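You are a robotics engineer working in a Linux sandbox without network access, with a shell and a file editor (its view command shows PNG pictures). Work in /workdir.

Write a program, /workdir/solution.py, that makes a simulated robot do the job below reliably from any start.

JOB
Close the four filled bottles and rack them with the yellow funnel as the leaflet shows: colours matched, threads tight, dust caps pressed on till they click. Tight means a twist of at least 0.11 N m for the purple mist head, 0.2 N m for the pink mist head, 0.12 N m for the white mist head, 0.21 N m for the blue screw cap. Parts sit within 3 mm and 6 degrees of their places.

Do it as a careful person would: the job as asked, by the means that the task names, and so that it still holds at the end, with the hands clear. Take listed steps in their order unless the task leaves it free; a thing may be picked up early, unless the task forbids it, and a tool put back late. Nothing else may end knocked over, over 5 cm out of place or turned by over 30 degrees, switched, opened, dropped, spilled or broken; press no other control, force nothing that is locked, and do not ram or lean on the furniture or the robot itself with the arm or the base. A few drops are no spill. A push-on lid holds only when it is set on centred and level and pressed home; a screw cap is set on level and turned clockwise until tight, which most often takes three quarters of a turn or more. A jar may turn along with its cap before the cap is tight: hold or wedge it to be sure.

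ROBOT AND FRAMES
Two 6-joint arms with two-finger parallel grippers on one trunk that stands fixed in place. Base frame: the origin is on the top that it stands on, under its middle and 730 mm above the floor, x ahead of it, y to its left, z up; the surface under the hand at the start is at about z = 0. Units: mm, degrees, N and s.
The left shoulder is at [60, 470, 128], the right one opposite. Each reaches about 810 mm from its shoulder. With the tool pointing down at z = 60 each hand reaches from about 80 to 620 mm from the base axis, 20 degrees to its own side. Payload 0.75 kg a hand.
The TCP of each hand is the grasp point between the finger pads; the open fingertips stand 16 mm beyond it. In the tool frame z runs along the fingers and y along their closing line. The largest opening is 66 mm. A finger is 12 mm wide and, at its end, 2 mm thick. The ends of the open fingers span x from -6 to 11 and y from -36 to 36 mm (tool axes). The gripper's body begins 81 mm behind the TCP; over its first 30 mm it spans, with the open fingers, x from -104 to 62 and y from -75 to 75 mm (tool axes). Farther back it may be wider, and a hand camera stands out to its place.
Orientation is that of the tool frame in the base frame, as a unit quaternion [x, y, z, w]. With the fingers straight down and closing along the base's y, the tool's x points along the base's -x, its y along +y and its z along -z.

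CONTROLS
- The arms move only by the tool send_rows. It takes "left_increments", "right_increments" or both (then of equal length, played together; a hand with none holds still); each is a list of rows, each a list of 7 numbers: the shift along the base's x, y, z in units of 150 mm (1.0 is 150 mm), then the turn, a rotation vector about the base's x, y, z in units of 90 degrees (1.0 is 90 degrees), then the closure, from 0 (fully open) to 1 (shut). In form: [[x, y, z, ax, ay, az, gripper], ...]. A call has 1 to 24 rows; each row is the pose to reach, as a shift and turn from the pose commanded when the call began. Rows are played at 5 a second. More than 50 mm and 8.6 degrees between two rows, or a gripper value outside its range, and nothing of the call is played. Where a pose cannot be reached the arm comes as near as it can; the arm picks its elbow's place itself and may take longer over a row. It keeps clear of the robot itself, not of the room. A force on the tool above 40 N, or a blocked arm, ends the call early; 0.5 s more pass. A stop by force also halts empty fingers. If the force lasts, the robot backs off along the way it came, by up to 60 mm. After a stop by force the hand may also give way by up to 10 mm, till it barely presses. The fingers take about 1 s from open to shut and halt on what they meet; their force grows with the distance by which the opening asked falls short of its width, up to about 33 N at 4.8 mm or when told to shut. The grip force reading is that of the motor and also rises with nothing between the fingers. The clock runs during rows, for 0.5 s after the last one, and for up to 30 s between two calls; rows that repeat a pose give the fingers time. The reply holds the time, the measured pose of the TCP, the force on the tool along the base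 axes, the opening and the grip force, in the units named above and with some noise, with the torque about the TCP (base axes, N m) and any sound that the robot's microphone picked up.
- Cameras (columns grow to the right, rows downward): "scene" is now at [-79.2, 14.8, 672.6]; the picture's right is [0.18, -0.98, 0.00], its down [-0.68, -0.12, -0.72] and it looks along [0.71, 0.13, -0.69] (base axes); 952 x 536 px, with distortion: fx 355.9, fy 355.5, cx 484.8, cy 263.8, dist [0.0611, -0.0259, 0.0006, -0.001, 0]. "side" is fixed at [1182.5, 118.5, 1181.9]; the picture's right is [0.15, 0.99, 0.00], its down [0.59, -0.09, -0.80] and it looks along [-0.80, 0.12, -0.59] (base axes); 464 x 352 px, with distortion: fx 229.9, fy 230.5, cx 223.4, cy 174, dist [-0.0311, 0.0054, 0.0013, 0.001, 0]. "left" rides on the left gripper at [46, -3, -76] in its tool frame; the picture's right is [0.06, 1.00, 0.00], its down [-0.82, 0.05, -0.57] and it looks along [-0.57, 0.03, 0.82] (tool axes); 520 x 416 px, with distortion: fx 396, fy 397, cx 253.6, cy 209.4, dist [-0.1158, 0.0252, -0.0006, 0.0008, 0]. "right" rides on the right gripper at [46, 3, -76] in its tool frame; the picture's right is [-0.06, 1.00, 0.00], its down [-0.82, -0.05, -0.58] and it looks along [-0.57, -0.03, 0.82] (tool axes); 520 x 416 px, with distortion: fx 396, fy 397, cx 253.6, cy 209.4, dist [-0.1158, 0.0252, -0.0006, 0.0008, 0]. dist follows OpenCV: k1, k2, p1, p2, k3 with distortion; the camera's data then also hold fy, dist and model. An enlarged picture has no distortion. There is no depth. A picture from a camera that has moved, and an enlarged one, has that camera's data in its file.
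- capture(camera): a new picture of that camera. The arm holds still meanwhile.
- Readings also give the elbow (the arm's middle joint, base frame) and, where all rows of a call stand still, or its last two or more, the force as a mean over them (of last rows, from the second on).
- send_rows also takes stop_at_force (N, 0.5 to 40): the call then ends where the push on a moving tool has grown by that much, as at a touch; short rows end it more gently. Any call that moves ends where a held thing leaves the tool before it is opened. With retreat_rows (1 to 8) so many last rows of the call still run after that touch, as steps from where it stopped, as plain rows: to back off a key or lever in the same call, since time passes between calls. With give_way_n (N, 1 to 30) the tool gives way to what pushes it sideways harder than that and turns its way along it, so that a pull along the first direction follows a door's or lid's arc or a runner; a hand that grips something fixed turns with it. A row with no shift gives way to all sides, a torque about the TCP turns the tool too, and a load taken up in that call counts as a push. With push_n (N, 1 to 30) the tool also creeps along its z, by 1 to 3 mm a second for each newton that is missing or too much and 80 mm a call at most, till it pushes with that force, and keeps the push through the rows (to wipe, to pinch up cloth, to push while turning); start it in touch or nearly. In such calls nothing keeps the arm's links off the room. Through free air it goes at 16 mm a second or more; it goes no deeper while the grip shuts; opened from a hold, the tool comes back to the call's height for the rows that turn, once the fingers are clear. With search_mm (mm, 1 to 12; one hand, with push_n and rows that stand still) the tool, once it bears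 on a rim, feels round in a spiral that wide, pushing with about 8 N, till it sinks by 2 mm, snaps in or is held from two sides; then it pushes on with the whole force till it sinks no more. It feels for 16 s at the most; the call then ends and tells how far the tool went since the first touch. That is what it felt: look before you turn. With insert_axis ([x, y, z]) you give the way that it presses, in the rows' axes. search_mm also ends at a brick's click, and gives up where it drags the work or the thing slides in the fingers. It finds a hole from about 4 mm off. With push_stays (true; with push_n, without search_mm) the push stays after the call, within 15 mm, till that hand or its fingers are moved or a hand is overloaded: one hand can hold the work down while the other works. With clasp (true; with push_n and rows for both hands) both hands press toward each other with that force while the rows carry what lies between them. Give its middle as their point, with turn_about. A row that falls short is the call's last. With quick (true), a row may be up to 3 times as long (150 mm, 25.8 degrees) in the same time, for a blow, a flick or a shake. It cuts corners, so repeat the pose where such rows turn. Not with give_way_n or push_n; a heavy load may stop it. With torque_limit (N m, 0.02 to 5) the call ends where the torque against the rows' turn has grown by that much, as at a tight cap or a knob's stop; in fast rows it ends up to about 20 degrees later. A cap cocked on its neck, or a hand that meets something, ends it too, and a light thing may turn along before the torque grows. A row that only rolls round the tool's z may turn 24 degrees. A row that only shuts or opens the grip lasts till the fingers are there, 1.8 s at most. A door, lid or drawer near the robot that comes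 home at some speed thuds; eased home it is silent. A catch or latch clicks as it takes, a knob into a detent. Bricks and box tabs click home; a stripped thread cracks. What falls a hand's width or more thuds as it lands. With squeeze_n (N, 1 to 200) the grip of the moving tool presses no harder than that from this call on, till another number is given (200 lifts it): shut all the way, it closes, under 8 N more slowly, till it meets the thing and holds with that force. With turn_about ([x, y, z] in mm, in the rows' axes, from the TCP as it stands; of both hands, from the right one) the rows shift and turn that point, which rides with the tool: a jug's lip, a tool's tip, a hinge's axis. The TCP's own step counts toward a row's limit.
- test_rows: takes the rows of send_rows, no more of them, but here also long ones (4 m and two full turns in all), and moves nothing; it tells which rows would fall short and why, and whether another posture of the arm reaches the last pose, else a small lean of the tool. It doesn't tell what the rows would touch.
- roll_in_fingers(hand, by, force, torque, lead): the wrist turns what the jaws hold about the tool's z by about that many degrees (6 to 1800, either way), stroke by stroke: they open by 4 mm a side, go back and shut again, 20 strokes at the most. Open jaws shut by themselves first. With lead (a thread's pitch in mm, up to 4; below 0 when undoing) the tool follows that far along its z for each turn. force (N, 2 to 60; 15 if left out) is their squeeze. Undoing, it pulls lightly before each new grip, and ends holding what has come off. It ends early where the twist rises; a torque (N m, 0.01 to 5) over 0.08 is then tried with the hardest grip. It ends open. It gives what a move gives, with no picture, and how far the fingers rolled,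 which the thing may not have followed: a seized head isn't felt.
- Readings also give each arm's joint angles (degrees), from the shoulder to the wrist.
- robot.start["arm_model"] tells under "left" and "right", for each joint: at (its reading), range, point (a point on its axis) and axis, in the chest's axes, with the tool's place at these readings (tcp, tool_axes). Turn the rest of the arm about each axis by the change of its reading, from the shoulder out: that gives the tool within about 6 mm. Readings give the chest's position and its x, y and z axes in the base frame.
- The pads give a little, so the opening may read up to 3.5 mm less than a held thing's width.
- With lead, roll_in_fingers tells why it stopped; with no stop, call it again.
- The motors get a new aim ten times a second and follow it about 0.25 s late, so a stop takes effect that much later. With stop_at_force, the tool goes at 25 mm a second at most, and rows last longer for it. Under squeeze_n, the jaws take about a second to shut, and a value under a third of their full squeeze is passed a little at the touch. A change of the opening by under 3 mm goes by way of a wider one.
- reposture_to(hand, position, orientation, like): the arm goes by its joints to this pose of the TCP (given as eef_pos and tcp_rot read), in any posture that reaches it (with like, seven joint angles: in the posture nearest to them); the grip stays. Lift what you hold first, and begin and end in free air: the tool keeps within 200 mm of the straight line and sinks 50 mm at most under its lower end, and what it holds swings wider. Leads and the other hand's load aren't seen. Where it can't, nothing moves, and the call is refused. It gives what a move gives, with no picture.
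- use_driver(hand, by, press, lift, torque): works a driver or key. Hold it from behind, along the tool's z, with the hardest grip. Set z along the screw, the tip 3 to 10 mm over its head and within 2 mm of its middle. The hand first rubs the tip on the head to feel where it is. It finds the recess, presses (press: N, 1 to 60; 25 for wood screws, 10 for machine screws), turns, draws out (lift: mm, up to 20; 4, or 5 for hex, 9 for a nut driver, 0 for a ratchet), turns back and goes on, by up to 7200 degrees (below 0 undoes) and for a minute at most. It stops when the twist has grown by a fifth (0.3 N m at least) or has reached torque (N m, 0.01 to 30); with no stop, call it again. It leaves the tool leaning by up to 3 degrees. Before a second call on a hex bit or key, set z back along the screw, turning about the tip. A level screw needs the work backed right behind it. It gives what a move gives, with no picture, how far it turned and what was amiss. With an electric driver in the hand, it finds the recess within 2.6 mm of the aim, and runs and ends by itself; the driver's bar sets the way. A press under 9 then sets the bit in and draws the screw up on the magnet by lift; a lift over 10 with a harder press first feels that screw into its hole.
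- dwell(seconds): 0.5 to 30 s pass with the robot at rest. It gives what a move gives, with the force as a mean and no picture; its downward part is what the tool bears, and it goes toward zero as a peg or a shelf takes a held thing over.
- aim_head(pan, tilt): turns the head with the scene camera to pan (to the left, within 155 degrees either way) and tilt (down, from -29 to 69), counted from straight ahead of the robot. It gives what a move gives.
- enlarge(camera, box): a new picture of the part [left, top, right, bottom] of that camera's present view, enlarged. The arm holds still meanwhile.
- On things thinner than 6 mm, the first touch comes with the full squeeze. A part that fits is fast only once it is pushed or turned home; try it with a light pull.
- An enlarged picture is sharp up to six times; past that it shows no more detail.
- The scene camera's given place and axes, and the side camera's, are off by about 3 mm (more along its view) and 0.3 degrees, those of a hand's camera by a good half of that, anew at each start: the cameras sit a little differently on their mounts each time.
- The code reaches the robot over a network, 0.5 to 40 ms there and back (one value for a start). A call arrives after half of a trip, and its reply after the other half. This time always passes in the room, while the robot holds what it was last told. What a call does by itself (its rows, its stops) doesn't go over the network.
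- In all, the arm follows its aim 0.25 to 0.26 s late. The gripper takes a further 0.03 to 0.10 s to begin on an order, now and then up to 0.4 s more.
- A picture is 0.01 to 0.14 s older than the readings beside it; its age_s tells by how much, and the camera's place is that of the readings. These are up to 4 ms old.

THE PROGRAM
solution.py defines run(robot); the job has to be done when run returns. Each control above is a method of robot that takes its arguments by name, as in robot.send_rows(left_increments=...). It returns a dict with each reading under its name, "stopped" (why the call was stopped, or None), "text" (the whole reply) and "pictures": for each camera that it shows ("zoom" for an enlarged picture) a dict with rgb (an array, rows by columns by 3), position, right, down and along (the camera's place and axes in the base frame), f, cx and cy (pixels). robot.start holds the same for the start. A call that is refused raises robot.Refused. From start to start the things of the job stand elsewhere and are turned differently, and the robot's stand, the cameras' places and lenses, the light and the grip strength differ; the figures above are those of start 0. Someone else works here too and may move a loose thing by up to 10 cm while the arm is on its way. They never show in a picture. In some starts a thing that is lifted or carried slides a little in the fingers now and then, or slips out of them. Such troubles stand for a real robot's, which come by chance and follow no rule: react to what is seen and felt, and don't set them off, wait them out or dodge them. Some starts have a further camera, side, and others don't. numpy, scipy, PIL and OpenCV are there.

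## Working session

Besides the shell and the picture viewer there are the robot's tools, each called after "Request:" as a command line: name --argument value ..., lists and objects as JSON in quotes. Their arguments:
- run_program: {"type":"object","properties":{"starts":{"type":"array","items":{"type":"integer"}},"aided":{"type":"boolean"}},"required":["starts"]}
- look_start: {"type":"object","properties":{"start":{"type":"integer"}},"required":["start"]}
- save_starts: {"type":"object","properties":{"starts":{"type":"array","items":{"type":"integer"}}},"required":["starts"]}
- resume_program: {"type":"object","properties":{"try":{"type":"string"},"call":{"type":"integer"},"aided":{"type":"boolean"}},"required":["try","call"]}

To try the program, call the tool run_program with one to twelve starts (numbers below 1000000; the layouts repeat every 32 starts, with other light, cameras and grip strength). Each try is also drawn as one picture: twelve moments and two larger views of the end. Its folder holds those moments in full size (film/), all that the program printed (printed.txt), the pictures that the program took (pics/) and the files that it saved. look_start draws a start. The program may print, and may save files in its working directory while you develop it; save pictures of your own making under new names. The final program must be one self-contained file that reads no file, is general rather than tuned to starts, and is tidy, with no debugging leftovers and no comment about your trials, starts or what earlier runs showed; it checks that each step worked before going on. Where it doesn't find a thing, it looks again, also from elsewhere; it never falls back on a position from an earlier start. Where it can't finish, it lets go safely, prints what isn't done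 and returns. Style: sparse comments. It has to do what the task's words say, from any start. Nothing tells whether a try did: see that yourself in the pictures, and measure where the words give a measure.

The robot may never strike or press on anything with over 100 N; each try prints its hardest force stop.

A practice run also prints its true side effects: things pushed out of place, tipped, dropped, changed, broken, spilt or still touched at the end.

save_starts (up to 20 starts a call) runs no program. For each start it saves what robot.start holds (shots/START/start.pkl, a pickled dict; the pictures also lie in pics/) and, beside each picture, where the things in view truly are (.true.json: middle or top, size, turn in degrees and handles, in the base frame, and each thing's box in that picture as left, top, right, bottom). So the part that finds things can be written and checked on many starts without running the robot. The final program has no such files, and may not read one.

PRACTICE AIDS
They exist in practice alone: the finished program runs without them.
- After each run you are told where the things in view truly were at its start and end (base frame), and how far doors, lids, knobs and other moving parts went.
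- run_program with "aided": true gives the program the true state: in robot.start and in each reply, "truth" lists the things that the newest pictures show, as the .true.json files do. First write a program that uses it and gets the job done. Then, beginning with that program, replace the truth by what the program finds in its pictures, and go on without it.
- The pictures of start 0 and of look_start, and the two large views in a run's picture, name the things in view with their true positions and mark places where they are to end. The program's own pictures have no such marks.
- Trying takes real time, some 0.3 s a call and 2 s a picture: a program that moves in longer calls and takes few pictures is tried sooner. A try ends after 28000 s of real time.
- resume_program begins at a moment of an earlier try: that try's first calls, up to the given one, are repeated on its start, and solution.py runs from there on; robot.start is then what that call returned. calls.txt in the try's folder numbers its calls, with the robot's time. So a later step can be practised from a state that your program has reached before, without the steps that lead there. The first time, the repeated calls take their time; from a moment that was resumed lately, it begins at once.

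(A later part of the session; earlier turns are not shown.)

Request:
run_program --starts '[164,165,166,171,174,178,179,182,186,161]' --aided true

```text
start 164: the program ran to its end; ended at 771 s after 492 calls; force stops 0; side effects: none; picture: runs/028_start164/film.png
truly, at the start (base frame, mm): yellow funnel middle [476.0, -172.0, 30.0], turned -98.0 degrees; purple-banded bottle middle [479.0, -98.0, 46.0], turned -175.0 degrees; pink-banded bottle middle [260.0, -29.0, 46.0], turned -16.0 degrees; white-banded bottle middle [169.0, 163.0, 47.0], turned 74.0 degrees; refill bottle middle [437.0, 54.0, 78.0], turned -56.0 degrees; purple mist head middle [405.0, -195.0, 74.0], turned -90.0 degrees; purple dust cap middle [298.0, -322.0, 19.0], turned -17.0 degrees; pink mist head middle [405.0, -250.0, 74.0], turned -90.0 degrees; white mist head middle [405.0, -140.0, 74.0], turned -90.0 degrees; white dust cap middle [333.0, -356.0, 19.0], turned -91.0 degrees; blue screw cap middle [383.0, -44.0, 16.0], turned 80.0 degrees; flip lid of the solution bottle middle [444.0, -489.0, 163.0], turned to -0.0 degrees (shut 0.0, open 150.0); green spray button middle [330.0, 370.0, 109.0], slid to -0.0 (shut 0.0, open 5.0); teal cap middle [444.0, -489.0, 153.0], turned 160.0 degrees; purple spray button middle [339.0, -473.0, 107.0], slid to -0.0 (shut 0.0, open 5.0); green spray head middle [330.0, 370.0, 77.0], turned -120.0 degrees
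truly, at the end (base frame, mm): yellow funnel middle [214.0, -281.0, 40.0], turned -15.0 degrees; purple-banded bottle middle [214.0, -91.0, 54.0], turned 179.0 degrees; pink-banded bottle middle [215.0, -152.0, 54.0], turned -129.0 degrees; white-banded bottle middle [214.0, -218.0, 55.0], turned 105.0 degrees; refill bottle middle [214.0, -15.0, 78.0], turned -94.0 degrees; purple mist head middle [214.0, -91.0, 69.0], turned 126.0 degrees; purple dust cap middle [214.0, -91.0, 114.0], turned 24.0 degrees; pink mist head middle [215.0, -152.0, 69.0], turned 115.0 degrees; pink dust cap middle [215.0, -152.0, 114.0], turned 179.0 degrees; white mist head middle [214.0, -218.0, 71.0], turned 93.0 degrees; white dust cap middle [214.0, -218.0, 116.0], turned -52.0 degrees; blue screw cap middle [214.0, -15.0, 143.0], turned 13.0 degrees; pink spray button middle [282.0, -482.0, 107.0], slid to -0.0 (shut 0.0, open 5.0); flip lid of the solution bottle middle [444.0, -489.0, 163.0], turned to -0.0 degrees (shut 0.0, open 150.0); purple spray button middle [339.0, -473.0, 107.0], slid to -0.0 (shut 0.0, open 5.0); teal cap middle [444.0, -489.0, 153.0], turned 160.0 degrees
truly, parts that move: flip lid of the solution bottle turns from 0 (shut) to 150 (open) degrees: -0 at the start, -0 to -0 on the way, -0 at the end; green spray button slides from 0 (shut) to 5 (open) mm: -0 at the start, -0 to -0 on the way, -0 at the end; purple spray button slides from 0 (shut) to 5 (open) mm: -0 at the start, -0 to -0 on the way, -0 at the end; pink spray button slides from 0 (shut) to 5 (open) mm: -0 at the start, -0 to -0 on the way, -0 at the end; white spray button slides from 0 (shut) to 5 (open) mm: -0 at the start, -0 to -0 on the way, -0 at the end; blue spray button slides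 from 0 (shut) to 5 (open) mm: -0 at the start, -0 to -0 on the way, -0 at the end; dip tube of the green head turns from -32 (shut) to 32 (open) degrees: -0.1 at the start, -0.1 to -0.1 on the way, -0.1 at the end; dip tube of the white head turns from -32 (shut) to 32 (open) degrees: -0.1 at the start, -0.1 to -0.1 on the way, -0.1 at the end
the yellow funnel is not where it should be

start 165: the program ran to its end; ended at 775 s after 487 calls; force stops 0; side effects: none; picture: runs/028_start165/film.png
truly, at the start (base frame, mm): yellow funnel middle [479.0, -184.0, 30.0], turned 12.0 degrees; purple-banded bottle middle [476.0, 68.0, 46.0], turned 157.0 degrees; pink-banded bottle middle [500.0, -81.0, 46.0], turned -158.0 degrees; white-banded bottle middle [306.0, 66.0, 55.0], turned -143.0 degrees; refill bottle middle [334.0, -170.0, 78.0], turned -103.0 degrees; purple mist head middle [405.0, -195.0, 74.0], turned -90.0 degrees; purple dust cap middle [367.0, -267.0, 19.0], turned 0.0 degrees; pink mist head middle [405.0, -250.0, 74.0], turned -90.0 degrees; pink dust cap middle [451.0, -263.0, 10.0], turned 55.0 degrees; white mist head middle [405.0, -140.0, 74.0], turned -90.0 degrees; blue screw cap middle [436.0, -359.0, 13.0], turned -175.0 degrees; flip lid of the solution bottle middle [444.0, -489.0, 163.0], turned to -0.0 degrees (shut 0.0, open 150.0); teal cap middle [444.0, -489.0, 153.0], turned 160.0 degrees; purple spray button middle [339.0, -473.0, 107.0], slid to -0.0 (shut 0.0, open 5.0); purple spray head middle [339.0, -473.0, 75.0], turned -30.0 degrees; pink spray button middle [282.0, -482.0, 107.0], slid to -0.0 (shut 0.0, open 5.0)
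truly, at the end (base frame, mm): yellow funnel middle [214.0, -279.0, 40.0], turned -58.0 degrees; purple-banded bottle middle [215.0, -90.0, 54.0], turned 121.0 degrees; pink-banded bottle middle [215.0, -152.0, 54.0], turned 172.0 degrees; white-banded bottle middle [214.0, -218.0, 55.0], turned -107.0 degrees; refill bottle middle [213.0, -15.0, 78.0], turned -64.0 degrees; purple mist head middle [215.0, -90.0, 69.0], turned 121.0 degrees; purple dust cap middle [215.0, -90.0, 114.0], turned 29.0 degrees; pink mist head middle [215.0, -152.0, 69.0], turned 102.0 degrees; pink dust cap middle [411.0, -251.0, 19.0], turned 45.0 degrees; white mist head middle [214.0, -218.0, 71.0], turned 94.0 degrees; white dust cap middle [214.0, -218.0, 116.0], turned 26.0 degrees; blue screw cap middle [213.0, -15.0, 143.0], turned -167.0 degrees; bottle rack middle [211.0, -140.0, 16.0], turned -90.0 degrees; sprayer board middle [364.0, -141.0, 47.0], turned -90.0 degrees; white spray button middle [212.0, -455.0, 109.0], slid to -0.0 (shut 0.0, open 5.0); green spray button middle [330.0, 370.0, 109.0], slid to -0.0 (shut 0.0, open 5.0)
truly, parts that move: flip lid of the solution bottle turns from 0 (shut) to 150 (open) degrees: -0 at the start, -0 to -0 on the way, -0 at the end; purple spray button slides from 0 (shut) to 5 (open) mm: -0 at the start, -0 to -0 on the way, -0 at the end; pink spray button slides from 0 (shut) to 5 (open) mm: -0 at the start, -0 to -0 on the way, -0 at the end; white spray button slides from 0 (shut) to 5 (open) mm: -0 at the start, -0 to -0 on the way, -0 at the end; green spray button slides from 0 (shut) to 5 (open) mm: -0 at the start, -0 to -0 on the way, -0 at the end; dip tube of the purple head turns from -32 (shut) to 32 (open)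 degrees: -0.1 at the start, -0.1 to -0.1 on the way, -0.1 at the end; dip tube of the white head turns from -32 (shut) to 32 (open) degrees: -0.1 at the start, -0.1 to -0.1 on the way, -0.1 at the end; blue spray button slides from 0 (shut) to 5 (open) mm: -0 at the start, -0 to -0 on the way, -0 at the end
the pink dust cap is not where it should be
no hand can take the pink dust cap
no hand can take the pink dust cap
no hand can take the pink dust cap
no hand can take the pink dust cap
no hand can take the pink dust cap
no hand can take the pink dust cap
no hand can take the pink dust cap

start 166: the program ran to its end; ended at 738 s after 480 calls; force stops 0; side effects: none; picture: runs/028_start166/film.png
truly, at the start (base frame, mm): yellow funnel middle [313.0, -423.0, 30.0], turned 13.0 degrees; purple-banded bottle middle [498.0, -335.0, 46.0], turned -135.0 degrees; pink-banded bottle middle [486.0, -180.0, 46.0], turned 154.0 degrees; white-banded bottle middle [191.0, 56.0, 47.0], turned -35.0 degrees; refill bottle middle [495.0, -8.0, 70.0], turned -81.0 degrees; purple mist head middle [405.0, -245.0, 74.0], turned -90.0 degrees; pink mist head middle [405.0, -300.0, 74.0], turned -90.0 degrees; white mist head middle [405.0, -190.0, 74.0], turned -90.0 degrees; white dust cap middle [346.0, 0.0, 19.0], turned -159.0 degrees; blue screw cap middle [454.0, -430.0, 8.0], turned -67.0 degrees; flip lid of the solution bottle middle [444.0, -539.0, 163.0], turned to -0.0 degrees (shut 0.0, open 150.0); teal cap middle [444.0, -539.0, 153.0], turned 160.0 degrees; purple spray button middle [339.0, -523.0, 107.0], slid to -0.0 (shut 0.0, open 5.0); purple spray head middle [339.0, -523.0, 75.0], turned -30.0 degrees; pink spray button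 middle [282.0, -532.0, 107.0], slid to -0.0 (shut 0.0, open 5.0); green spray button middle [330.0, 320.0, 109.0], slid to -0.0 (shut 0.0, open 5.0)
truly, at the end (base frame, mm): yellow funnel middle [214.0, -329.0, 40.0], turned 43.0 degrees; purple-banded bottle middle [214.0, -140.0, 54.0], turned -87.0 degrees; pink-banded bottle middle [214.0, -203.0, 54.0], turned 111.0 degrees; white-banded bottle middle [214.0, -269.0, 55.0], turned -64.0 degrees; refill bottle middle [215.0, -65.0, 78.0], turned -130.0 degrees; purple mist head middle [214.0, -140.0, 69.0], turned 123.0 degrees; purple dust cap middle [214.0, -140.0, 114.0], turned -2.0 degrees; pink mist head middle [214.0, -203.0, 69.0], turned 109.0 degrees; pink dust cap middle [214.0, -203.0, 114.0], turned -92.0 degrees; white mist head middle [214.0, -269.0, 71.0], turned 92.0 degrees; white dust cap middle [214.0, -269.0, 116.0], turned -168.0 degrees; blue screw cap middle [215.0, -65.0, 143.0], turned -84.0 degrees; pink spray button middle [282.0, -532.0, 107.0], slid to -0.0 (shut 0.0, open 5.0); white spray button middle [212.0, -505.0, 109.0], slid to -0.0 (shut 0.0, open 5.0); purple spray button middle [339.0, -523.0, 107.0], slid to -0.0 (shut 0.0, open 5.0); flip lid of the solution bottle middle [444.0, -539.0, 163.0], turned to -0.0 degrees (shut 0.0, open 150.0)
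truly, parts that move: flip lid of the solution bottle turns from 0 (shut) to 150 (open) degrees: -0 at the start, -0 to -0 on the way, -0 at the end; purple spray button slides from 0 (shut) to 5 (open) mm: -0 at the start, -0 to -0 on the way, -0 at the end; pink spray button slides from 0 (shut) to 5 (open) mm: -0 at the start, -0 to -0 on the way, -0 at the end; green spray button slides from 0 (shut) to 5 (open) mm: -0 at the start, -0 to -0 on the way, -0 at the end; white spray button slides from 0 (shut) to 5 (open) mm: -0 at the start, -0 to -0 on the way, -0 at the end; blue spray button slides from 0 (shut) to 5 (open) mm: -0 at the start, -0 to -0 on the way, -0 at the end; dip tube of the white head turns from -32 (shut) to 32 (open) degrees: -0.1 at the start, -0.1 to -0.1 on the way, -0.1 at the end; dip tube of the pink head turns from -32 (shut) to 32 (open) degrees: -0.1 at the start, -0.1 to -0.1 on the way, -0.1 at the end

start 171: the program ran to its end; ended at 821 s after 518 calls; force stops 0; side effects: none; picture: runs/028_start171/film.png
truly, at the start (base frame, mm): yellow funnel middle [405.0, -315.0, 98.0], turned -90.0 degrees; purple-banded bottle middle [329.0, 35.0, 54.0], turned -20.0 degrees; pink-banded bottle middle [261.0, -53.0, 44.0], turned -59.0 degrees; white-banded bottle middle [220.0, 121.0, 47.0], turned 4.0 degrees; refill bottle middle [495.0, -177.0, 70.0], turned 65.0 degrees; purple mist head middle [405.0, -195.0, 74.0], turned -90.0 degrees; purple dust cap middle [409.0, 74.0, 19.0], turned -135.0 degrees; pink mist head middle [405.0, -250.0, 74.0], turned -90.0 degrees; white mist head middle [405.0, -140.0, 74.0], turned -90.0 degrees; white dust cap middle [430.0, 18.0, 19.0], turned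 125.0 degrees; blue screw cap middle [487.0, -33.0, 8.0], turned 29.0 degrees; flip lid of the solution bottle middle [444.0, -488.0, 163.0], turned to -0.0 degrees (shut 0.0, open 150.0); teal cap middle [444.0, -489.0, 153.0], turned 160.0 degrees; purple spray button middle [339.0, -473.0, 107.0], slid to -0.0 (shut 0.0, open 5.0); purple spray head middle [339.0, -473.0, 75.0], turned -30.0 degrees; pink spray button middle [282.0, -481.0, 107.0], slid to -0.0 (shut 0.0, open 5.0)
truly, at the end (base frame, mm): yellow funnel middle [216.0, -280.0, 40.0], turned -80.0 degrees; purple-banded bottle middle [215.0, -90.0, 54.0], turned -49.0 degrees; pink-banded bottle middle [215.0, -152.0, 54.0], turned 23.0 degrees; white-banded bottle middle [215.0, -218.0, 55.0], turned -79.0 degrees; refill bottle middle [214.0, -16.0, 78.0], turned 101.0 degrees; purple mist head middle [215.0, -90.0, 69.0], turned 114.0 degrees; purple dust cap middle [215.0, -90.0, 114.0], turned -74.0 degrees; pink mist head middle [215.0, -152.0, 69.0], turned 115.0 degrees; pink dust cap middle [215.0, -152.0, 114.0], turned -129.0 degrees; white mist head middle [215.0, -218.0, 71.0], turned 91.0 degrees; white dust cap middle [215.0, -218.0, 116.0], turned -171.0 degrees; blue screw cap middle [214.0, -16.0, 143.0], turned -26.0 degrees; pink spray button middle [282.0, -481.0, 107.0], slid to -0.0 (shut 0.0, open 5.0); purple spray button middle [339.0, -473.0, 107.0], slid to -0.0 (shut 0.0, open 5.0); white spray button middle [213.0, -455.0, 109.0], slid to -0.0 (shut 0.0, open 5.0); flip lid of the solution bottle middle [444.0, -488.0, 163.0], turned to -0.0 degrees (shut 0.0, open 150.0)
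truly, parts that move: flip lid of the solution bottle turns from 0 (shut) to 150 (open) degrees: -0 at the start, -0 to -0 on the way, -0 at the end; purple spray button slides from 0 (shut) to 5 (open) mm: -0 at the start, -0 to -0 on the way, -0 at the end; pink spray button slides from 0 (shut) to 5 (open) mm: -0 at the start, -0 to -0 on the way, -0 at the end; white spray button slides from 0 (shut) to 5 (open) mm: -0 at the start, -0 to -0 on the way, -0 at the end; green spray button slides from 0 (shut) to 5 (open) mm: -0 at the start, -0 to -0 on the way, -0 at the end; blue spray button slides from 0 (shut) to 5 (open) mm: -0 at the start, -0 to -0 on the way, -0 at the end; dip tube of the white head turns from -32 (shut) to 32 (open) degrees: -0.1 at the start, -0.1 to -0.1 on the way, -0.1 at the end
the refill bottle is not where it should be

start 174: the program ran to its end; ended at 968 s after 596 calls; force stops 0; side effects: none; picture: runs/028_start174/film.png
truly, at the start (base frame, mm): yellow funnel middle [418.0, -353.0, 30.0], turned -76.0 degrees; purple-banded bottle middle [488.0, 37.0, 46.0], turned -59.0 degrees; pink-banded bottle middle [416.0, 20.0, 54.0], turned -8.0 degrees; white-banded bottle middle [382.0, -38.0, 55.0], turned 41.0 degrees; refill bottle middle [330.0, -169.0, 78.0], turned -38.0 degrees; purple mist head middle [405.0, -145.0, 74.0], turned -90.0 degrees; purple dust cap middle [362.0, -237.0, 19.0], turned 116.0 degrees; pink mist head middle [405.0, -200.0, 74.0], turned -90.0 degrees; pink dust cap middle [454.0, -157.0, 11.0], turned 106.0 degrees; white mist head middle [405.0, -90.0, 74.0], turned -90.0 degrees; white dust cap middle [280.0, 150.0, 10.0], turned 38.0 degrees; blue screw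 cap middle [271.0, -27.0, 13.0], turned -97.0 degrees; flip lid of the solution bottle middle [444.0, -439.0, 163.0], turned to -0.0 degrees (shut 0.0, open 150.0); teal cap middle [444.0, -439.0, 153.0], turned 160.0 degrees; purple spray button middle [339.0, -423.0, 107.0], slid to -0.0 (shut 0.0, open 5.0); purple spray head middle [339.0, -423.0, 75.0], turned -30.0 degrees
truly, at the end (base frame, mm): yellow funnel middle [215.0, -230.0, 40.0], turned -66.0 degrees; purple-banded bottle middle [214.0, -40.0, 54.0], turned -73.0 degrees; pink-banded bottle middle [214.0, -102.0, 54.0], turned -45.0 degrees; white-banded bottle middle [214.0, -168.0, 55.0], turned 16.0 degrees; refill bottle middle [213.0, 36.0, 78.0], turned -4.0 degrees; purple mist head middle [214.0, -40.0, 69.0], turned 125.0 degrees; purple dust cap middle [214.0, -40.0, 114.0], turned 166.0 degrees; pink mist head middle [214.0, -102.0, 69.0], turned 105.0 degrees; pink dust cap middle [214.0, -102.0, 114.0], turned 126.0 degrees; white mist head middle [214.0, -168.0, 71.0], turned 115.0 degrees; white dust cap middle [214.0, -168.0, 116.0], turned -122.0 degrees; blue screw cap middle [213.0, 36.0, 143.0], turned -77.0 degrees; pink spray button middle [282.0, -432.0, 107.0], slid to -0.0 (shut 0.0, open 5.0); green spray button middle [330.0, 420.0, 109.0], slid to -0.0 (shut 0.0, open 5.0); purple spray button middle [339.0, -423.0, 107.0], slid to -0.0 (shut 0.0, open 5.0); flip lid of the solution bottle middle [444.0, -439.0, 163.0], turned to -0.0 degrees (shut 0.0, open 150.0)
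truly, parts that move: flip lid of the solution bottle turns from 0 (shut) to 150 (open) degrees: -0 at the start, -0 to -0 on the way, -0 at the end; purple spray button slides from 0 (shut) to 5 (open) mm: -0 at the start, -0 to -0 on the way, -0 at the end; pink spray button slides from 0 (shut) to 5 (open) mm: -0 at the start, -0 to -0 on the way, -0 at the end; green spray button slides from 0 (shut) to 5 (open) mm: -0 at the start, -0 to -0 on the way, -0 at the end; blue spray button slides from 0 (shut) to 5 (open) mm: -0 at the start, -0 to -0 on the way, -0 at the end; white spray button slides from 0 (shut) to 5 (open) mm: -0 at the start, -0 to -0 on the way, -0 at the end; dip tube of the white head turns from -32 (shut) to 32 (open) degrees: -0.1 at the start, -0.1 to -0.1 on the way, -0.1 at the end; dip tube of the purple head turns from -32 (shut) to 32 (open) degrees: -0.1 at the start, -0.1 to -0.1 on the way, -0.1 at the end
the right hand cannot look there
the right hand cannot look there

start 178: the program ran to its end; ended at 782 s after 497 calls; force stops 0; side effects: none; picture: runs/028_start178/film.png
truly, at the start (base frame, mm): yellow funnel middle [329.0, -382.0, 30.0], turned -109.0 degrees; purple-banded bottle middle [482.0, 62.0, 46.0], turned 32.0 degrees; pink-banded bottle middle [256.0, 172.0, 46.0], turned -5.0 degrees; white-banded bottle middle [478.0, -275.0, 47.0], turned 130.0 degrees; refill bottle middle [490.0, -42.0, 70.0], turned 125.0 degrees; purple mist head middle [405.0, -195.0, 74.0], turned -90.0 degrees; purple dust cap middle [345.0, -10.0, 19.0], turned 87.0 degrees; pink mist head middle [405.0, -250.0, 74.0], turned -90.0 degrees; white mist head middle [405.0, -140.0, 74.0], turned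 -90.0 degrees; white dust cap middle [355.0, -104.0, 19.0], turned -135.0 degrees; blue screw cap middle [281.0, -70.0, 12.0], turned -131.0 degrees; green spray button middle [330.0, 370.0, 109.0], slid to -0.0 (shut 0.0, open 5.0); flip lid of the solution bottle middle [444.0, -489.0, 163.0], turned to -0.0 degrees (shut 0.0, open 150.0); purple spray button middle [339.0, -473.0, 107.0], slid to -0.0 (shut 0.0, open 5.0); pink spray button middle [282.0, -482.0, 107.0], slid to -0.0 (shut 0.0, open 5.0); teal cap middle [444.0, -489.0, 153.0], turned 160.0 degrees
truly, at the end (base frame, mm): yellow funnel middle [214.0, -280.0, 40.0], turned -79.0 degrees; purple-banded bottle middle [215.0, -90.0, 54.0], turned -5.0 degrees; pink-banded bottle middle [215.0, -152.0, 54.0], turned -81.0 degrees; white-banded bottle middle [214.0, -218.0, 55.0], turned 147.0 degrees; refill bottle middle [215.0, -14.0, 78.0], turned 173.0 degrees; purple mist head middle [215.0, -90.0, 69.0], turned 118.0 degrees; purple dust cap middle [215.0, -90.0, 114.0], turned 101.0 degrees; pink mist head middle [215.0, -152.0, 69.0], turned 123.0 degrees; pink dust cap middle [215.0, -152.0, 114.0], turned -175.0 degrees; white mist head middle [214.0, -218.0, 71.0], turned 105.0 degrees; white dust cap middle [214.0, -218.0, 116.0], turned -129.0 degrees; blue screw cap middle [215.0, -14.0, 143.0], turned 94.0 degrees; pink spray button middle [282.0, -482.0, 107.0], slid to -0.0 (shut 0.0, open 5.0); purple spray button middle [339.0, -473.0, 107.0], slid to -0.0 (shut 0.0, open 5.0); flip lid of the solution bottle middle [444.0, -489.0, 163.0], turned to -0.0 degrees (shut 0.0, open 150.0); white spray button middle [212.0, -455.0, 109.0], slid to -0.0 (shut 0.0, open 5.0)
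truly, parts that move: green spray button slides from 0 (shut) to 5 (open) mm: -0 at the start, -0 to -0 on the way, -0 at the end; flip lid of the solution bottle turns from 0 (shut) to 150 (open) degrees: -0 at the start, -0 to -0 on the way, -0 at the end; purple spray button slides from 0 (shut) to 5 (open) mm: -0 at the start, -0 to -0 on the way, -0 at the end; pink spray button slides from 0 (shut) to 5 (open) mm: -0 at the start, -0 to -0 on the way, -0 at the end; white spray button slides from 0 (shut) to 5 (open) mm: -0 at the start, -0 to -0 on the way, -0 at the end; blue spray button slides from 0 (shut) to 5 (open) mm: -0 at the start, -0 to -0 on the way, -0 at the end; dip tube of the white head turns from -32 (shut) to 32 (open) degrees: -0.1 at the start, -0.1 to -0.1 on the way, -0.1 at the end; dip tube of the green head turns from -32 (shut) to 32 (open) degrees: -0.1 at the start, -0.1 to -0.1 on the way, -0.1 at the end
the pink-banded bottle slid in the fingers

start 179: the program ran to its end; ended at 995 s after 519 calls; force stops 0; side effects: none; picture: runs/028_start179/film.png
truly, at the start (base frame, mm): yellow funnel middle [306.0, -291.0, 38.0], turned -7.0 degrees; purple-banded bottle middle [410.0, -21.0, 54.0], turned -90.0 degrees; pink-banded bottle middle [506.0, -262.0, 46.0], turned -50.0 degrees; white-banded bottle middle [504.0, 63.0, 47.0], turned 110.0 degrees; refill bottle middle [503.0, -175.0, 70.0], turned -108.0 degrees; purple mist head middle [405.0, -195.0, 74.0], turned -90.0 degrees; purple dust cap middle [496.0, -371.0, 11.0], turned 79.0 degrees; pink mist head middle [405.0, -250.0, 74.0], turned -90.0 degrees; white mist head middle [405.0, -140.0, 74.0], turned -90.0 degrees; white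 dust cap middle [409.0, -384.0, 10.0], turned 3.0 degrees; blue screw cap middle [492.0, -101.0, 8.0], turned -179.0 degrees; green spray button middle [330.0, 370.0, 109.0], slid to -0.0 (shut 0.0, open 5.0); green spray head middle [330.0, 370.0, 77.0], turned -120.0 degrees; lab beaker middle [480.0, 520.0, 48.0], turned -160.0 degrees; green-topped spray bottle middle [330.0, 370.0, 47.0], turned -120.0 degrees; dip tube of the green head middle [329.0, 366.0, 26.0], turned to -0.1 degrees (shut -32.0, open 32.0)
truly, at the end (base frame, mm): yellow funnel middle [214.0, -280.0, 40.0], turned 3.0 degrees; purple-banded bottle middle [215.0, -90.0, 54.0], turned -56.0 degrees; pink-banded bottle middle [215.0, -152.0, 54.0], turned -66.0 degrees; white-banded bottle middle [215.0, -218.0, 55.0], turned 161.0 degrees; refill bottle middle [94.0, -40.0, 27.0], turned -156.0 degrees; purple mist head middle [215.0, -90.0, 69.0], turned 122.0 degrees; purple dust cap middle [496.0, -371.0, 11.0], turned 79.0 degrees; pink mist head middle [215.0, -152.0, 69.0], turned 103.0 degrees; pink dust cap middle [344.0, -116.0, 19.0], turned 89.0 degrees; white mist head middle [215.0, -218.0, 71.0], turned 95.0 degrees; white dust cap middle [345.0, -180.0, 19.0], turned -30.0 degrees; blue screw cap middle [68.0, 19.0, 27.0], turned 24.0 degrees; pink spray button middle [282.0, -482.0, 107.0], slid to -0.0 (shut 0.0, open 5.0); folded duster middle [449.0, 185.0, 11.0]; purple spray button middle [339.0, -473.0, 107.0], slid to -0.0 (shut 0.0, open 5.0); white spray button middle [212.0, -455.0, 109.0], slid to -0.0 (shut 0.0, open 5.0)
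truly, parts that move: green spray button slides from 0 (shut) to 5 (open) mm: -0 at the start, -0 to -0 on the way, -0 at the end; dip tube of the green head turns from -32 (shut) to 32 (open) degrees: -0.1 at the start, -0.1 to -0.1 on the way, -0.1 at the end; blue spray button slides from 0 (shut) to 5 (open) mm: -0 at the start, -0 to -0 on the way, -0 at the end; white spray button slides from 0 (shut) to 5 (open) mm: -0 at the start, -0 to -0 on the way, -0 at the end; pink spray button slides from 0 (shut) to 5 (open) mm: -0 at the start, -0 to -0 on the way, -0 at the end; purple spray button slides from 0 (shut) to 5 (open) mm: -0 at the start, -0 to -0 on the way, -0 at the end; flip lid of the solution bottle turns from 0 (shut) to 150 (open) degrees: -0 at the start, -0 to -0 on the way, -0 at the end; dip tube of the purple head turns from -32 (shut) to 32 (open) degrees: -0.1 at the start, -0.1 to -0.1 on the way, -0.1 at the end
the white-banded bottle slid in the fingers
the blue screw cap is not where it should be

start 182: the program ran to its end; ended at 587 s after 409 calls; force stops 0; side effects: rf funnel is still touched; picture: runs/028_start182/film.png
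truly, at the start (base frame, mm): yellow funnel middle [504.0, -154.0, 30.0], turned -180.0 degrees; purple-banded bottle middle [497.0, -274.0, 46.0], turned 12.0 degrees; pink-banded bottle middle [503.0, 71.0, 46.0], turned 44.0 degrees; white-banded bottle middle [162.0, 152.0, 47.0], turned -132.0 degrees; refill bottle middle [338.0, -94.0, 78.0], turned 135.0 degrees; purple mist head middle [405.0, -195.0, 74.0], turned -90.0 degrees; purple dust cap middle [280.0, -299.0, 11.0], turned -90.0 degrees; pink mist head middle [405.0, -250.0, 74.0], turned -90.0 degrees; pink dust cap middle [320.0, -18.0, 19.0], turned 47.0 degrees; white mist head middle [405.0, -140.0, 74.0], turned -90.0 degrees; white dust cap middle [511.0, 6.0, 11.0], turned 101.0 degrees; blue screw cap middle [317.0, -372.0, 12.0], turned -134.0 degrees; flip lid of the solution bottle middle [444.0, -489.0, 163.0], turned to -0.0 degrees (shut 0.0, open 150.0); teal cap middle [444.0, -489.0, 153.0], turned 160.0 degrees; purple spray button middle [339.0, -473.0, 107.0], slid to -0.0 (shut 0.0, open 5.0); purple spray head middle [339.0, -473.0, 75.0], turned -30.0 degrees
truly, at the end (base frame, mm): yellow funnel middle [506.0, -172.0, 72.0], turned -100.0 degrees; purple-banded bottle middle [214.0, -89.0, 54.0], turned 29.0 degrees; pink-banded bottle middle [214.0, -150.0, 54.0], turned 3.0 degrees; white-banded bottle middle [214.0, -217.0, 55.0], turned -73.0 degrees; refill bottle middle [213.0, -13.0, 78.0], turned 155.0 degrees; purple mist head middle [405.0, -195.0, 74.0], turned -90.0 degrees; purple dust cap middle [280.0, -299.0, 11.0], turned -90.0 degrees; pink mist head middle [405.0, -250.0, 74.0], turned -90.0 degrees; pink dust cap middle [320.0, -18.0, 19.0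], turned 47.0 degrees; white mist head middle [405.0, -140.0, 74.0], turned -90.0 degrees; white dust cap middle [511.0, 6.0, 11.0], turned 101.0 degrees; blue screw cap middle [317.0, -372.0, 12.0], turned -134.0 degrees; refill leaflet middle [660.0, -149.0, 133.0], turned -87.0 degrees; sprayer board middle [365.0, -140.0, 47.0], turned -90.0 degrees; green spray button middle [330.0, 370.0, 109.0], slid to -0.0 (shut 0.0, open 5.0); blue spray button middle [220.0, 350.0, 107.0], slid to -0.0 (shut 0.0, open 5.0)
truly, parts that move: flip lid of the solution bottle turns from 0 (shut) to 150 (open) degrees: -0 at the start, -0 to -0 on the way, -0 at the end; purple spray button slides from 0 (shut) to 5 (open) mm: -0 at the start, -0 to -0 on the way, -0 at the end; pink spray button slides from 0 (shut) to 5 (open) mm: -0 at the start, -0 to -0 on the way, -0 at the end; white spray button slides from 0 (shut) to 5 (open) mm: -0 at the start, -0 to -0 on the way, -0 at the end; green spray button slides from 0 (shut) to 5 (open) mm: -0 at the start, -0 to -0 on the way, -0 at the end; blue spray button slides from 0 (shut) to 5 (open) mm: -0 at the start, -0 to -0 on the way, -0 at the end; dip tube of the white head turns from -32 (shut) to 32 (open) degrees: -0.1 at the start, -0.1 to -0.1 on the way, -0.1 at the end
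the purple-banded bottle slid in the fingers
the yellow funnel does not go onto its seat

start 186: the program ran to its end; ended at 659 s after 430 calls; force stops 0; side effects: none; picture: runs/028_start186/film.png
truly, at the start (base frame, mm): yellow funnel middle [442.0, -452.0, 30.0], turned -96.0 degrees; purple-banded bottle middle [480.0, -203.0, 46.0], turned 164.0 degrees; pink-banded bottle middle [384.0, -140.0, 54.0], turned 130.0 degrees; white-banded bottle middle [325.0, -50.0, 55.0], turned 18.0 degrees; refill bottle middle [484.0, -78.0, 70.0], turned 132.0 degrees; purple mist head middle [405.0, -245.0, 74.0], turned -90.0 degrees; pink mist head middle [405.0, -300.0, 74.0], turned -90.0 degrees; pink dust cap middle [353.0, -436.0, 11.0], turned -2.0 degrees; white mist head middle [405.0, -190.0, 74.0], turned -90.0 degrees; white dust cap middle [356.0, -265.0, 19.0], turned -122.0 degrees; blue screw cap middle [280.0, -359.0, 12.0], turned 149.0 degrees; lab beaker middle [480.0, 470.0, 48.0], turned -160.0 degrees; green spray button middle [330.0, 320.0, 109.0], slid to -0.0 (shut 0.0, open 5.0); green spray head middle [330.0, 320.0, 77.0], turned -120.0 degrees; green-topped spray bottle middle [330.0, 320.0, 47.0], turned -120.0 degrees; dip tube of the green head middle [329.0, 316.0, 26.0], turned to -0.1 degrees (shut -32.0, open 32.0)
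truly, at the end (base frame, mm): yellow funnel middle [214.0, -329.0, 40.0], turned -135.0 degrees; purple-banded bottle middle [214.0, -141.0, 54.0], turned -163.0 degrees; pink-banded bottle middle [214.0, -202.0, 54.0], turned 114.0 degrees; white-banded bottle middle [214.0, -268.0, 55.0], turned -4.0 degrees; refill bottle middle [214.0, -66.0, 78.0], turned 144.0 degrees; purple mist head middle [214.0, -141.0, 69.0], turned 132.0 degrees; purple dust cap middle [214.0, -141.0, 114.0], turned 174.0 degrees; pink mist head middle [214.0, -202.0, 69.0], turned 118.0 degrees; pink dust cap middle [214.0, -202.0, 114.0], turned 48.0 degrees; white mist head middle [214.0, -268.0, 71.0], turned 90.0 degrees; white dust cap middle [214.0, -268.0, 116.0], turned -99.0 degrees; blue screw cap middle [214.0, -66.0, 143.0], turned 39.0 degrees; pink spray button middle [282.0, -532.0, 107.0], slid to -0.0 (shut 0.0, open 5.0); white spray button middle [212.0, -505.0, 109.0], slid to -0.0 (shut 0.0, open 5.0); purple spray button middle [339.0, -523.0, 107.0], slid to -0.0 (shut 0.0, open 5.0); flip lid of the solution bottle middle [444.0, -539.0, 163.0], turned to -0.0 degrees (shut 0.0, open 150.0)
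truly, parts that move: green spray button slides from 0 (shut) to 5 (open) mm: -0 at the start, -0 to -0 on the way, -0 at the end; dip tube of the green head turns from -32 (shut) to 32 (open) degrees: -0.1 at the start, -0.1 to -0.1 on the way, -0.1 at the end; blue spray button slides from 0 (shut) to 5 (open) mm: -0 at the start, -0 to -0 on the way, -0 at the end; pink spray button slides from 0 (shut) to 5 (open) mm: -0 at the start, -0 to -0 on the way, -0 at the end; purple spray button slides from 0 (shut) to 5 (open) mm: -0 at the start, -0 to -0 on the way, -0 at the end; white spray button slides from 0 (shut) to 5 (open) mm: -0 at the start, -0 to -0 on the way, -0 at the end; flip lid of the solution bottle turns from 0 (shut) to 150 (open) degrees: -0 at the start, -0 to -0 on the way, -0 at the end; dip tube of the white head turns from -32 (shut) to 32 (open) degrees: -0.1 at the start, -0.1 to -0.1 on the way, -0.1 at the end

start 161: the program ran to its end; ended at 773 s after 511 calls; force stops 0; side effects: none; picture: runs/028_start161/film.png
truly, at the start (base frame, mm): yellow funnel middle [457.0, -219.0, 30.0], turned 89.0 degrees; purple-banded bottle middle [391.0, 21.0, 54.0], turned 167.0 degrees; pink-banded bottle middle [161.0, 69.0, 46.0], turned 48.0 degrees; white-banded bottle middle [225.0, 180.0, 47.0], turned -30.0 degrees; refill bottle middle [475.0, -109.0, 70.0], turned 78.0 degrees; purple mist head middle [405.0, -195.0, 74.0], turned -90.0 degrees; pink mist head middle [405.0, -250.0, 74.0], turned -90.0 degrees; pink dust cap middle [348.0, -172.0, 19.0], turned 91.0 degrees; white mist head middle [405.0, -140.0, 74.0], turned -90.0 degrees; white dust cap middle [308.0, 1.0, 19.0], turned 22.0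 degrees; blue screw cap middle [351.0, -116.0, 16.0], turned 91.0 degrees; flip lid of the solution bottle middle [444.0, -488.0, 163.0], turned to -0.0 degrees (shut 0.0, open 150.0); teal cap middle [444.0, -489.0, 153.0], turned 160.0 degrees; purple spray button middle [339.0, -473.0, 107.0], slid to -0.0 (shut 0.0, open 5.0); purple spray head middle [339.0, -473.0, 75.0], turned -30.0 degrees; pink spray button middle [282.0, -481.0, 107.0], slid to -0.0 (shut 0.0, open 5.0)
truly, at the end (base frame, mm): yellow funnel middle [215.0, -279.0, 40.0], turned 178.0 degrees; purple-banded bottle middle [215.0, -89.0, 54.0], turned 144.0 degrees; pink-banded bottle middle [215.0, -152.0, 54.0], turned 13.0 degrees; white-banded bottle middle [215.0, -218.0, 55.0], turned -134.0 degrees; refill bottle middle [215.0, -15.0, 78.0], turned -36.0 degrees; purple mist head middle [215.0, -89.0, 69.0], turned 121.0 degrees; purple dust cap middle [215.0, -89.0, 114.0], turned -3.0 degrees; pink mist head middle [215.0, -152.0, 69.0], turned 124.0 degrees; pink dust cap middle [215.0, -152.0, 114.0], turned 111.0 degrees; white mist head middle [215.0, -218.0, 71.0], turned 98.0 degrees; white dust cap middle [215.0, -218.0, 116.0], turned 40.0 degrees; blue screw cap middle [215.0, -15.0, 143.0], turned -47.0 degrees; pink spray button middle [282.0, -481.0, 107.0], slid to -0.0 (shut 0.0, open 5.0); purple spray button middle [339.0, -473.0, 107.0], slid to -0.0 (shut 0.0, open 5.0); white spray button middle [213.0, -455.0, 109.0], slid to -0.0 (shut 0.0, open 5.0); flip lid of the solution bottle middle [444.0, -488.0, 163.0], turned to -0.0 degrees (shut 0.0, open 150.0)
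truly, parts that move: flip lid of the solution bottle turns from 0 (shut) to 150 (open) degrees: -0 at the start, -0 to -0 on the way, -0 at the end; purple spray button slides from 0 (shut) to 5 (open) mm: -0 at the start, -0 to -0 on the way, -0 at the end; pink spray button slides from 0 (shut) to 5 (open) mm: -0 at the start, -0 to -0 on the way, -0 at the end; white spray button slides from 0 (shut) to 5 (open) mm: -0 at the start, -0 to -0 on the way, -0 at the end; green spray button slides from 0 (shut) to 5 (open) mm: -0 at the start, -0 to -0 on the way, -0 at the end; blue spray button slides from 0 (shut) to 5 (open) mm: -0 at the start, -0 to -0 on the way, -0 at the end; dip tube of the white head turns from -32 (shut) to 32 (open) degrees: -0.1 at the start, -0.1 to -0.1 on the way, -0.1 at the end; dip tube of the purple head turns from -32 (shut) to 32 (open) degrees: -0.1 at the start, -0.1 to -0.1 on the way, -0.1 at the end
the fingers did not close on the purple dust cap
```

```bash
cd /workdir; awk '/PICK blue/{f=1} f{print}' runs/028_start179/out.txt | cut -c1-200 | head -60; echo; awk '/PICK yellow/{f=1} f{print}' runs/028_start182/out.txt | cut -c1-170 | head -90
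```

```text
416|668 PICK blue screw cap [488 -105 -0] [0.0 0.0 1.0] right tilt 0 low 3.5 skew 0 cost 16 w1517
420|680   fit v113 0.82*0.96 moved [0.1 -0.2 -0.1] e[-0 0 -1] t0/0
425|687   shut gap 24.3 F[5 4 -0]
427|689   grip v114 0.49*0.87 gap 24.3 dmid [-0.1 0.0 0.6] daxis 0.2 e[-1 -0 -2] t0/0
432|694   grip v116 0.63*0.96 gap 24.3 dmid [0.1 0.0 -0.4] daxis 0.5 e[1 0 -1] t0/0
432|694   host moved [-0.1 -0.1 0.0] e[0 1 0] t0/0
439|706   lower from [1.2 -0.6 1.4] to [1.3 -0.5 -1.0] F [3 9 6]
439|706   HOOK blu 0 OK 7 (4.7 -0.6 1.1 F-1 b0) (-4.0 -0.3 1.2 F1 b1) (-3.7 0.2 -5.8 F2 b1) (-1.4 0.1 -8.5 F6 b0) [1 -1 3] t0 y-149
441|708  SCREW blue screw cap w1602
447|715   shut gap 23.9 F[-1 -0 -0]
449|720    roll 164 z 160.7 lean 0.2 Tz 0.08 F[2 5 12] 
451|722   stroke 329  [0 -1 0] t0 y-71 [1 -1 0] t0 y-119
454|728   shut gap 24.1 F[2 3 2]
456|730    roll -105 z 156.3 lean 0.5 Tz 0.00 F[4 6 14] 
458|734    roll -49 z 157.0 lean 7.3 Tz -0.22 F[1 3 2] STOP
460|736   stroke 445 TIGHT [-3 -2 2] t3 y-73 [-5 -2 1] t3 y124
462|739   fit v117 0.67*0.47 moved [8.1 -6.0 0.0] e[-0 -4 -7] t0/4
464|742   fit v118 0.49*0.53 moved [-5.1 5.0 0.0] e[0 1 -4] t0/3
466|744   fit v119 0.55*0.51 moved [7.2 -5.5 0.0] e[-0 -5 -7] t0/3
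468|749   fit v120 0.69*0.57 moved [6.4 -4.7 0.0] e[-1 -3 -6] t0/3
471|751   fit v122 0.02*0.25 moved [1.8 -2.0 0.0] e[152 -35 116] t0/90
471|751 RECOVER the blue screw cap is not where it should be
471|751  find blue screw cap merit 0.47 v122
519|995 EXC Trouble('the blue screw cap was not found') trace:2211 work:2070 persist:2047 recover:2208 recover:2035 find:2146 find:1482

185|298 PICK yellow funnel [500 -154 -1] [0.0 0.0 1.0] right tilt 0 low 48.0 skew 0 cost 15 w690
189|306   fit v47 0.74*0.81 moved [0.8 0.6 0.0] e[-0 0 -1] t0/0
197|317   shut gap 49.1 F[4 1 -1]
199|319   grip v48 0.70*0.80 gap 49.1 dmid [-1.3 -0.1 -0.3] daxis 0.2 e[0 -1 0] t0/1
204|325   grip v50 0.62*0.68 gap 48.3 dmid [-0.8 0.1 0.3] daxis 0.5 e[0 -1 -0] t0/0
211|334   lower from [0.0 0.8 24.6] to [0.3 -0.5 13.7] F [1 2 -0]
212|336   lower from [0.3 -0.5 13.7] to [-0.8 -0.9 1.3] F [-0 -1 0]
213|336   grip v51 0.70*0.87 ALT(1.01) gap 48.3 dmid [-4.0 -0.3 5.1] daxis 5.7 e[2 5 -6] t6/1
215|338   grip v52 0.69*0.60 gap 48.3 dmid [0.2 0.0 -0.1] daxis 0.8 e[1 5 -6] t5/0
222|347   lower from [1.2 -0.8 26.0] to [0.7 0.2 16.3] F [2 2 2]
223|349   lower from [0.7 0.2 16.3] to [3.4 3.7 4.3] F [3 5 7]
225|351   grip v53 0.33*0.35 ALT(0.14) gap 44.8 dmid [0.0 0.0 0.0] daxis 0.0 e[5 3 -17] t0/13
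229|357   lower from [0.1 0.5 26.0] to [0.4 1.6 14.8] F [3 1 0]
230|358   lower from [0.4 1.6 14.8] to [2.5 0.8 3.0] F [5 3 9]
232|360   grip v54 0.54*0.29 ALT(0.22) gap 44.2 dmid [0.0 0.0 0.0] daxis 0.0 e[6 4 -19] t0/17
235|365   lower from [0.7 -0.5 25.6] to [-2.2 0.9 13.8] F [0 0 -2]
236|366   lower from [-2.2 0.9 13.8] to [1.2 1.0 2.4] F [2 2 3]
238|368   grip v55 0.30*0.27 ALT(0.09) gap 44.1 dmid [0.0 0.0 0.0] daxis 0.0 e[7 5 -19] t0/20
245|377   lower from [-0.8 -0.2 25.9] to [-0.2 0.9 14.4] F [1 1 0]
246|379   lower from [-0.2 0.9 14.4] to [1.3 0.5 1.1] F [2 1 -1]
248|381   grip v56 0.42*0.29 ALT(0.07) gap 43.9 dmid [0.0 0.0 0.0] daxis 0.0 e[8 5 -21] t0/22
252|386   lower from [0.3 0.3 26.0] to [-1.2 -0.6 13.8] F [-0 0 0]
253|388   lower from [-1.2 -0.6 13.8] to [1.6 2.0 -0.2] F [2 -0 4]
255|390   grip v57 0.44*0.39 ALT(0.18) gap 43.6 dmid [-6.7 0.0 -2.6] daxis 0.4 e[10 13 -19] t1/24
257|393   lower from [-0.3 0.3 25.4] to [-0.3 -0.4 14.4] F [1 0 -1]
258|395   lower from [-0.3 -0.4 14.4] to [1.9 1.9 0.7] F [0 -2 2]
260|397   grip v58 0.41*0.30 ALT(0.24) gap 43.6 dmid [0.0 0.0 0.0] daxis 0.0 e[11 14 -21] t0/28
267|406   lower from [-0.6 0.8 26.5] to [0.9 -1.2 15.4] F [1 0 1]
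268|408   lower from [0.9 -1.2 15.4] to [-0.3 1.3 0.0] F [-1 -1 -1]
270|409   grip v59 0.37*0.24 gap 43.6 dmid [0.0 0.0 0.0] daxis 0.0 e[12 14 -21] t0/29
277|418   lower from [-0.4 0.4 26.7] to [-1.7 -0.9 13.3] F [0 -1 -1]
278|420   lower from [-1.7 -0.9 13.3] to [1.0 1.3 -0.2] F [-1 -1 3]
280|422   grip v60 0.37*0.20 gap 43.6 dmid [0.0 0.0 0.0] daxis 0.0 e[11 14 -21] t0/28
280|422 RECOVER the yellow funnel does not go onto its seat
285|426   grip v62 0.39*0.19 gap 43.5 dmid [0.0 0.0 0.0] daxis 0.0 e[13 13 -22] t0/28
289|432   lower from [0.0 0.1 29.2] to [-0.2 -1.4 18.0] F [-4 -3 -2]
290|434   lower from [-0.2 -1.4 18.0] to [-1.0 0.1 -1.7] F [-0 -0 -0]
292|436   grip v63 0.40*0.20 gap 43.6 dmid [0.0 0.0 0.0] daxis 0.0 e[13 13 -21] t0/29
294|440   lower from [-0.5 -0.5 30.7] to [0.7 -1.9 16.1] F [0 -0 -0]
295|442   lower from [0.7 -1.9 16.1] to [0.0 -1.1 0.3] F [-0 0 -0]
297|444   grip v64 0.39*0.19 gap 43.6 dmid [0.0 0.0 0.0] daxis 0.0 e[14 12 -21] t0/29
299|447   lower from [0.1 -0.3 29.1] to [0.8 -1.9 19.1] F [2 2 1]
300|448   lower from [0.8 -1.9 19.1] to [0.9 0.3 -0.5] F [2 2 0]
302|451   grip v65 0.37*0.17 gap 43.6 dmid [0.0 0.0 0.0] daxis 0.0 e[14 12 -21] t0/28
309|460   lower from [0.4 -0.3 30.3] to [-0.2 -1.0 17.4] F [-2 -1 -3]
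310|462   lower from [-0.2 -1.0 17.4] to [-0.6 0.2 -0.1] F [2 3 2]
312|464   grip v66 0.39*0.19 gap 43.6 dmid [0.0 0.0 0.0] daxis 0.0 e[13 12 -21] t0/29
319|473   lower from [-0.8 0.3 31.0] to [0.0 1.0 20.7] F [-2 -1 -2]
320|475   lower from [0.0 1.0 20.7] to [-0.1 -0.4 0.6] F [-0 -0 0]
322|477   grip v67 0.47*0.26 ALT(0.19) gap 43.6 dmid [0.0 0.0 0.0] daxis 0.0 e[13 12 -22] t0/28
328|485   lower from [0.4 0.1 29.3] to [-1.0 0.2 19.6] F [-2 -1 -3]
329|487   lower from [-1.0 0.2 19.6] to [0.2 1.4 -0.3] F [-1 0 -1]
331|489   grip v68 0.40*0.19 gap 43.6 dmid [0.0 0.0 0.0] daxis 0.0 e[13 13 -22] t0/28
338|499   lower from [-0.4 0.7 29.9] to [0.1 -0.5 20.2] F [2 1 0]
339|500   lower from [0.1 -0.5 20.2] to [0.1 0.1 -1.0] F [3 2 -0]
341|503   grip v69 0.41*0.20 gap 43.5 dmid [0.0 0.0 0.0] daxis 0.0 e[14 12 -21] t0/29
344|507   lower from [-0.5 -0.4 29.9] to [0.8 0.7 17.6] F [-2 -1 -2]
345|509   lower from [0.8 0.7 17.6] to [1.3 0.8 -0.3] F [0 0 -1]
347|511   grip v70 0.39*0.19 gap 43.5 dmid [0.0 0.0 0.0] daxis 0.0 e[13 12 -22] t0/30
352|518   lower from [0.2 0.2 29.6] to [0.0 -0.8 19.0] F [-3 -0 -2]
353|520   lower from [0.0 -0.8 19.0] to [0.8 -0.5 1.6] F [-1 -1 -1]
355|522   grip v71 0.39*0.18 gap 43.5 dmid [0.0 0.0 0.0] daxis 0.0 e[14 13 -21] t0/29
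359|527   grip v73 0.30*0.18 gap 42.7 dmid [0.0 0.0 0.0] daxis 0.0 e[-2 18 -24] t0/31
362|532   lower from [-0.6 0.6 4.0] to [-0.7 -0.2 -0.7] F [-8 -6 -4]
364|534   grip v74 0.30*0.25 gap 42.7 dmid [0.0 0.0 0.0] daxis 0.0 e[-3 18 -24] t0/31
369|540   lower from [0.4 0.0 3.3] to [0.7 0.6 0.4] F [-1 -1 -2]
371|542   grip v75 0.30*0.25 gap 42.7 dmid [0.0 0.0 0.0] daxis 0.0 e[-3 18 -23] t0/31
374|546   lower from [-1.0 -0.8 3.4] to [-0.7 -0.5 1.0] F [-10 -7 -3]
376|548   grip v76 0.29*0.22 gap 42.7 dmid [0.0 0.0 0.0] daxis 0.0 e[-3 19 -23] t1/31
380|554   lower from [-0.6 -0.7 3.0] to [1.2 1.0 1.7] F [-11 -8 -3]
382|556   grip v77 0.26*0.20 gap 42.7 dmid [0.0 0.0 0.0] daxis 0.0 e[-3 18 -23] t0/31
389|564   lower from [-0.4 -0.8 1.7] to [-2.4 0.3 -4.9] F [-6 -4 -4]
391|566   grip v78 0.29*0.17 gap 42.7 dmid [0.0 0.0 0.0] daxis 0.0 e[-3 18 -23] t0/31
393|569   lower from [-0.2 0.4 3.7] to [-0.3 -1.8 4.0] F [-2 -1 -2]
395|570   grip v79 0.29*0.19 gap 42.7 dmid [0.0 0.0 0.0] daxis 0.0 e[-3 18 -23] t0/31
398|574   lower from [-0.1 0.3 4.4] to [-0.2 0.7 -4.6] F [5 4 0]
400|576   grip v80 0.30*0.20 gap 42.7 dmid [0.0 0.0 0.0] daxis 0.0 e[-3 18 -23] t0/31
402|579   lower from [-0.7 0.1 4.7] to [0.2 0.6 2.2] F [-9 -7 -3]
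404|581   grip v81 0.30*0.21 gap 42.7 dmid [0.0 0.0 0.0] daxis 0.0 e[-2 18 -24] t0/31
407|585   lower from [-0.2 0.6 4.2] to [0.7 0.8 -1.2] F [10 7 1]
409|586   grip v82 0.32*0.18 gap 42.7 dmid [0.0 0.0 0.0] daxis 0.0 e[-2 18 -24] t0/31
409|586 EXC IndexError('index 0 is out of bounds for axis 0 with size 0') trace:2211 work:2070 persist:2047 recover:2208 recover:2028 free_hands:2015 set_down:2006
```

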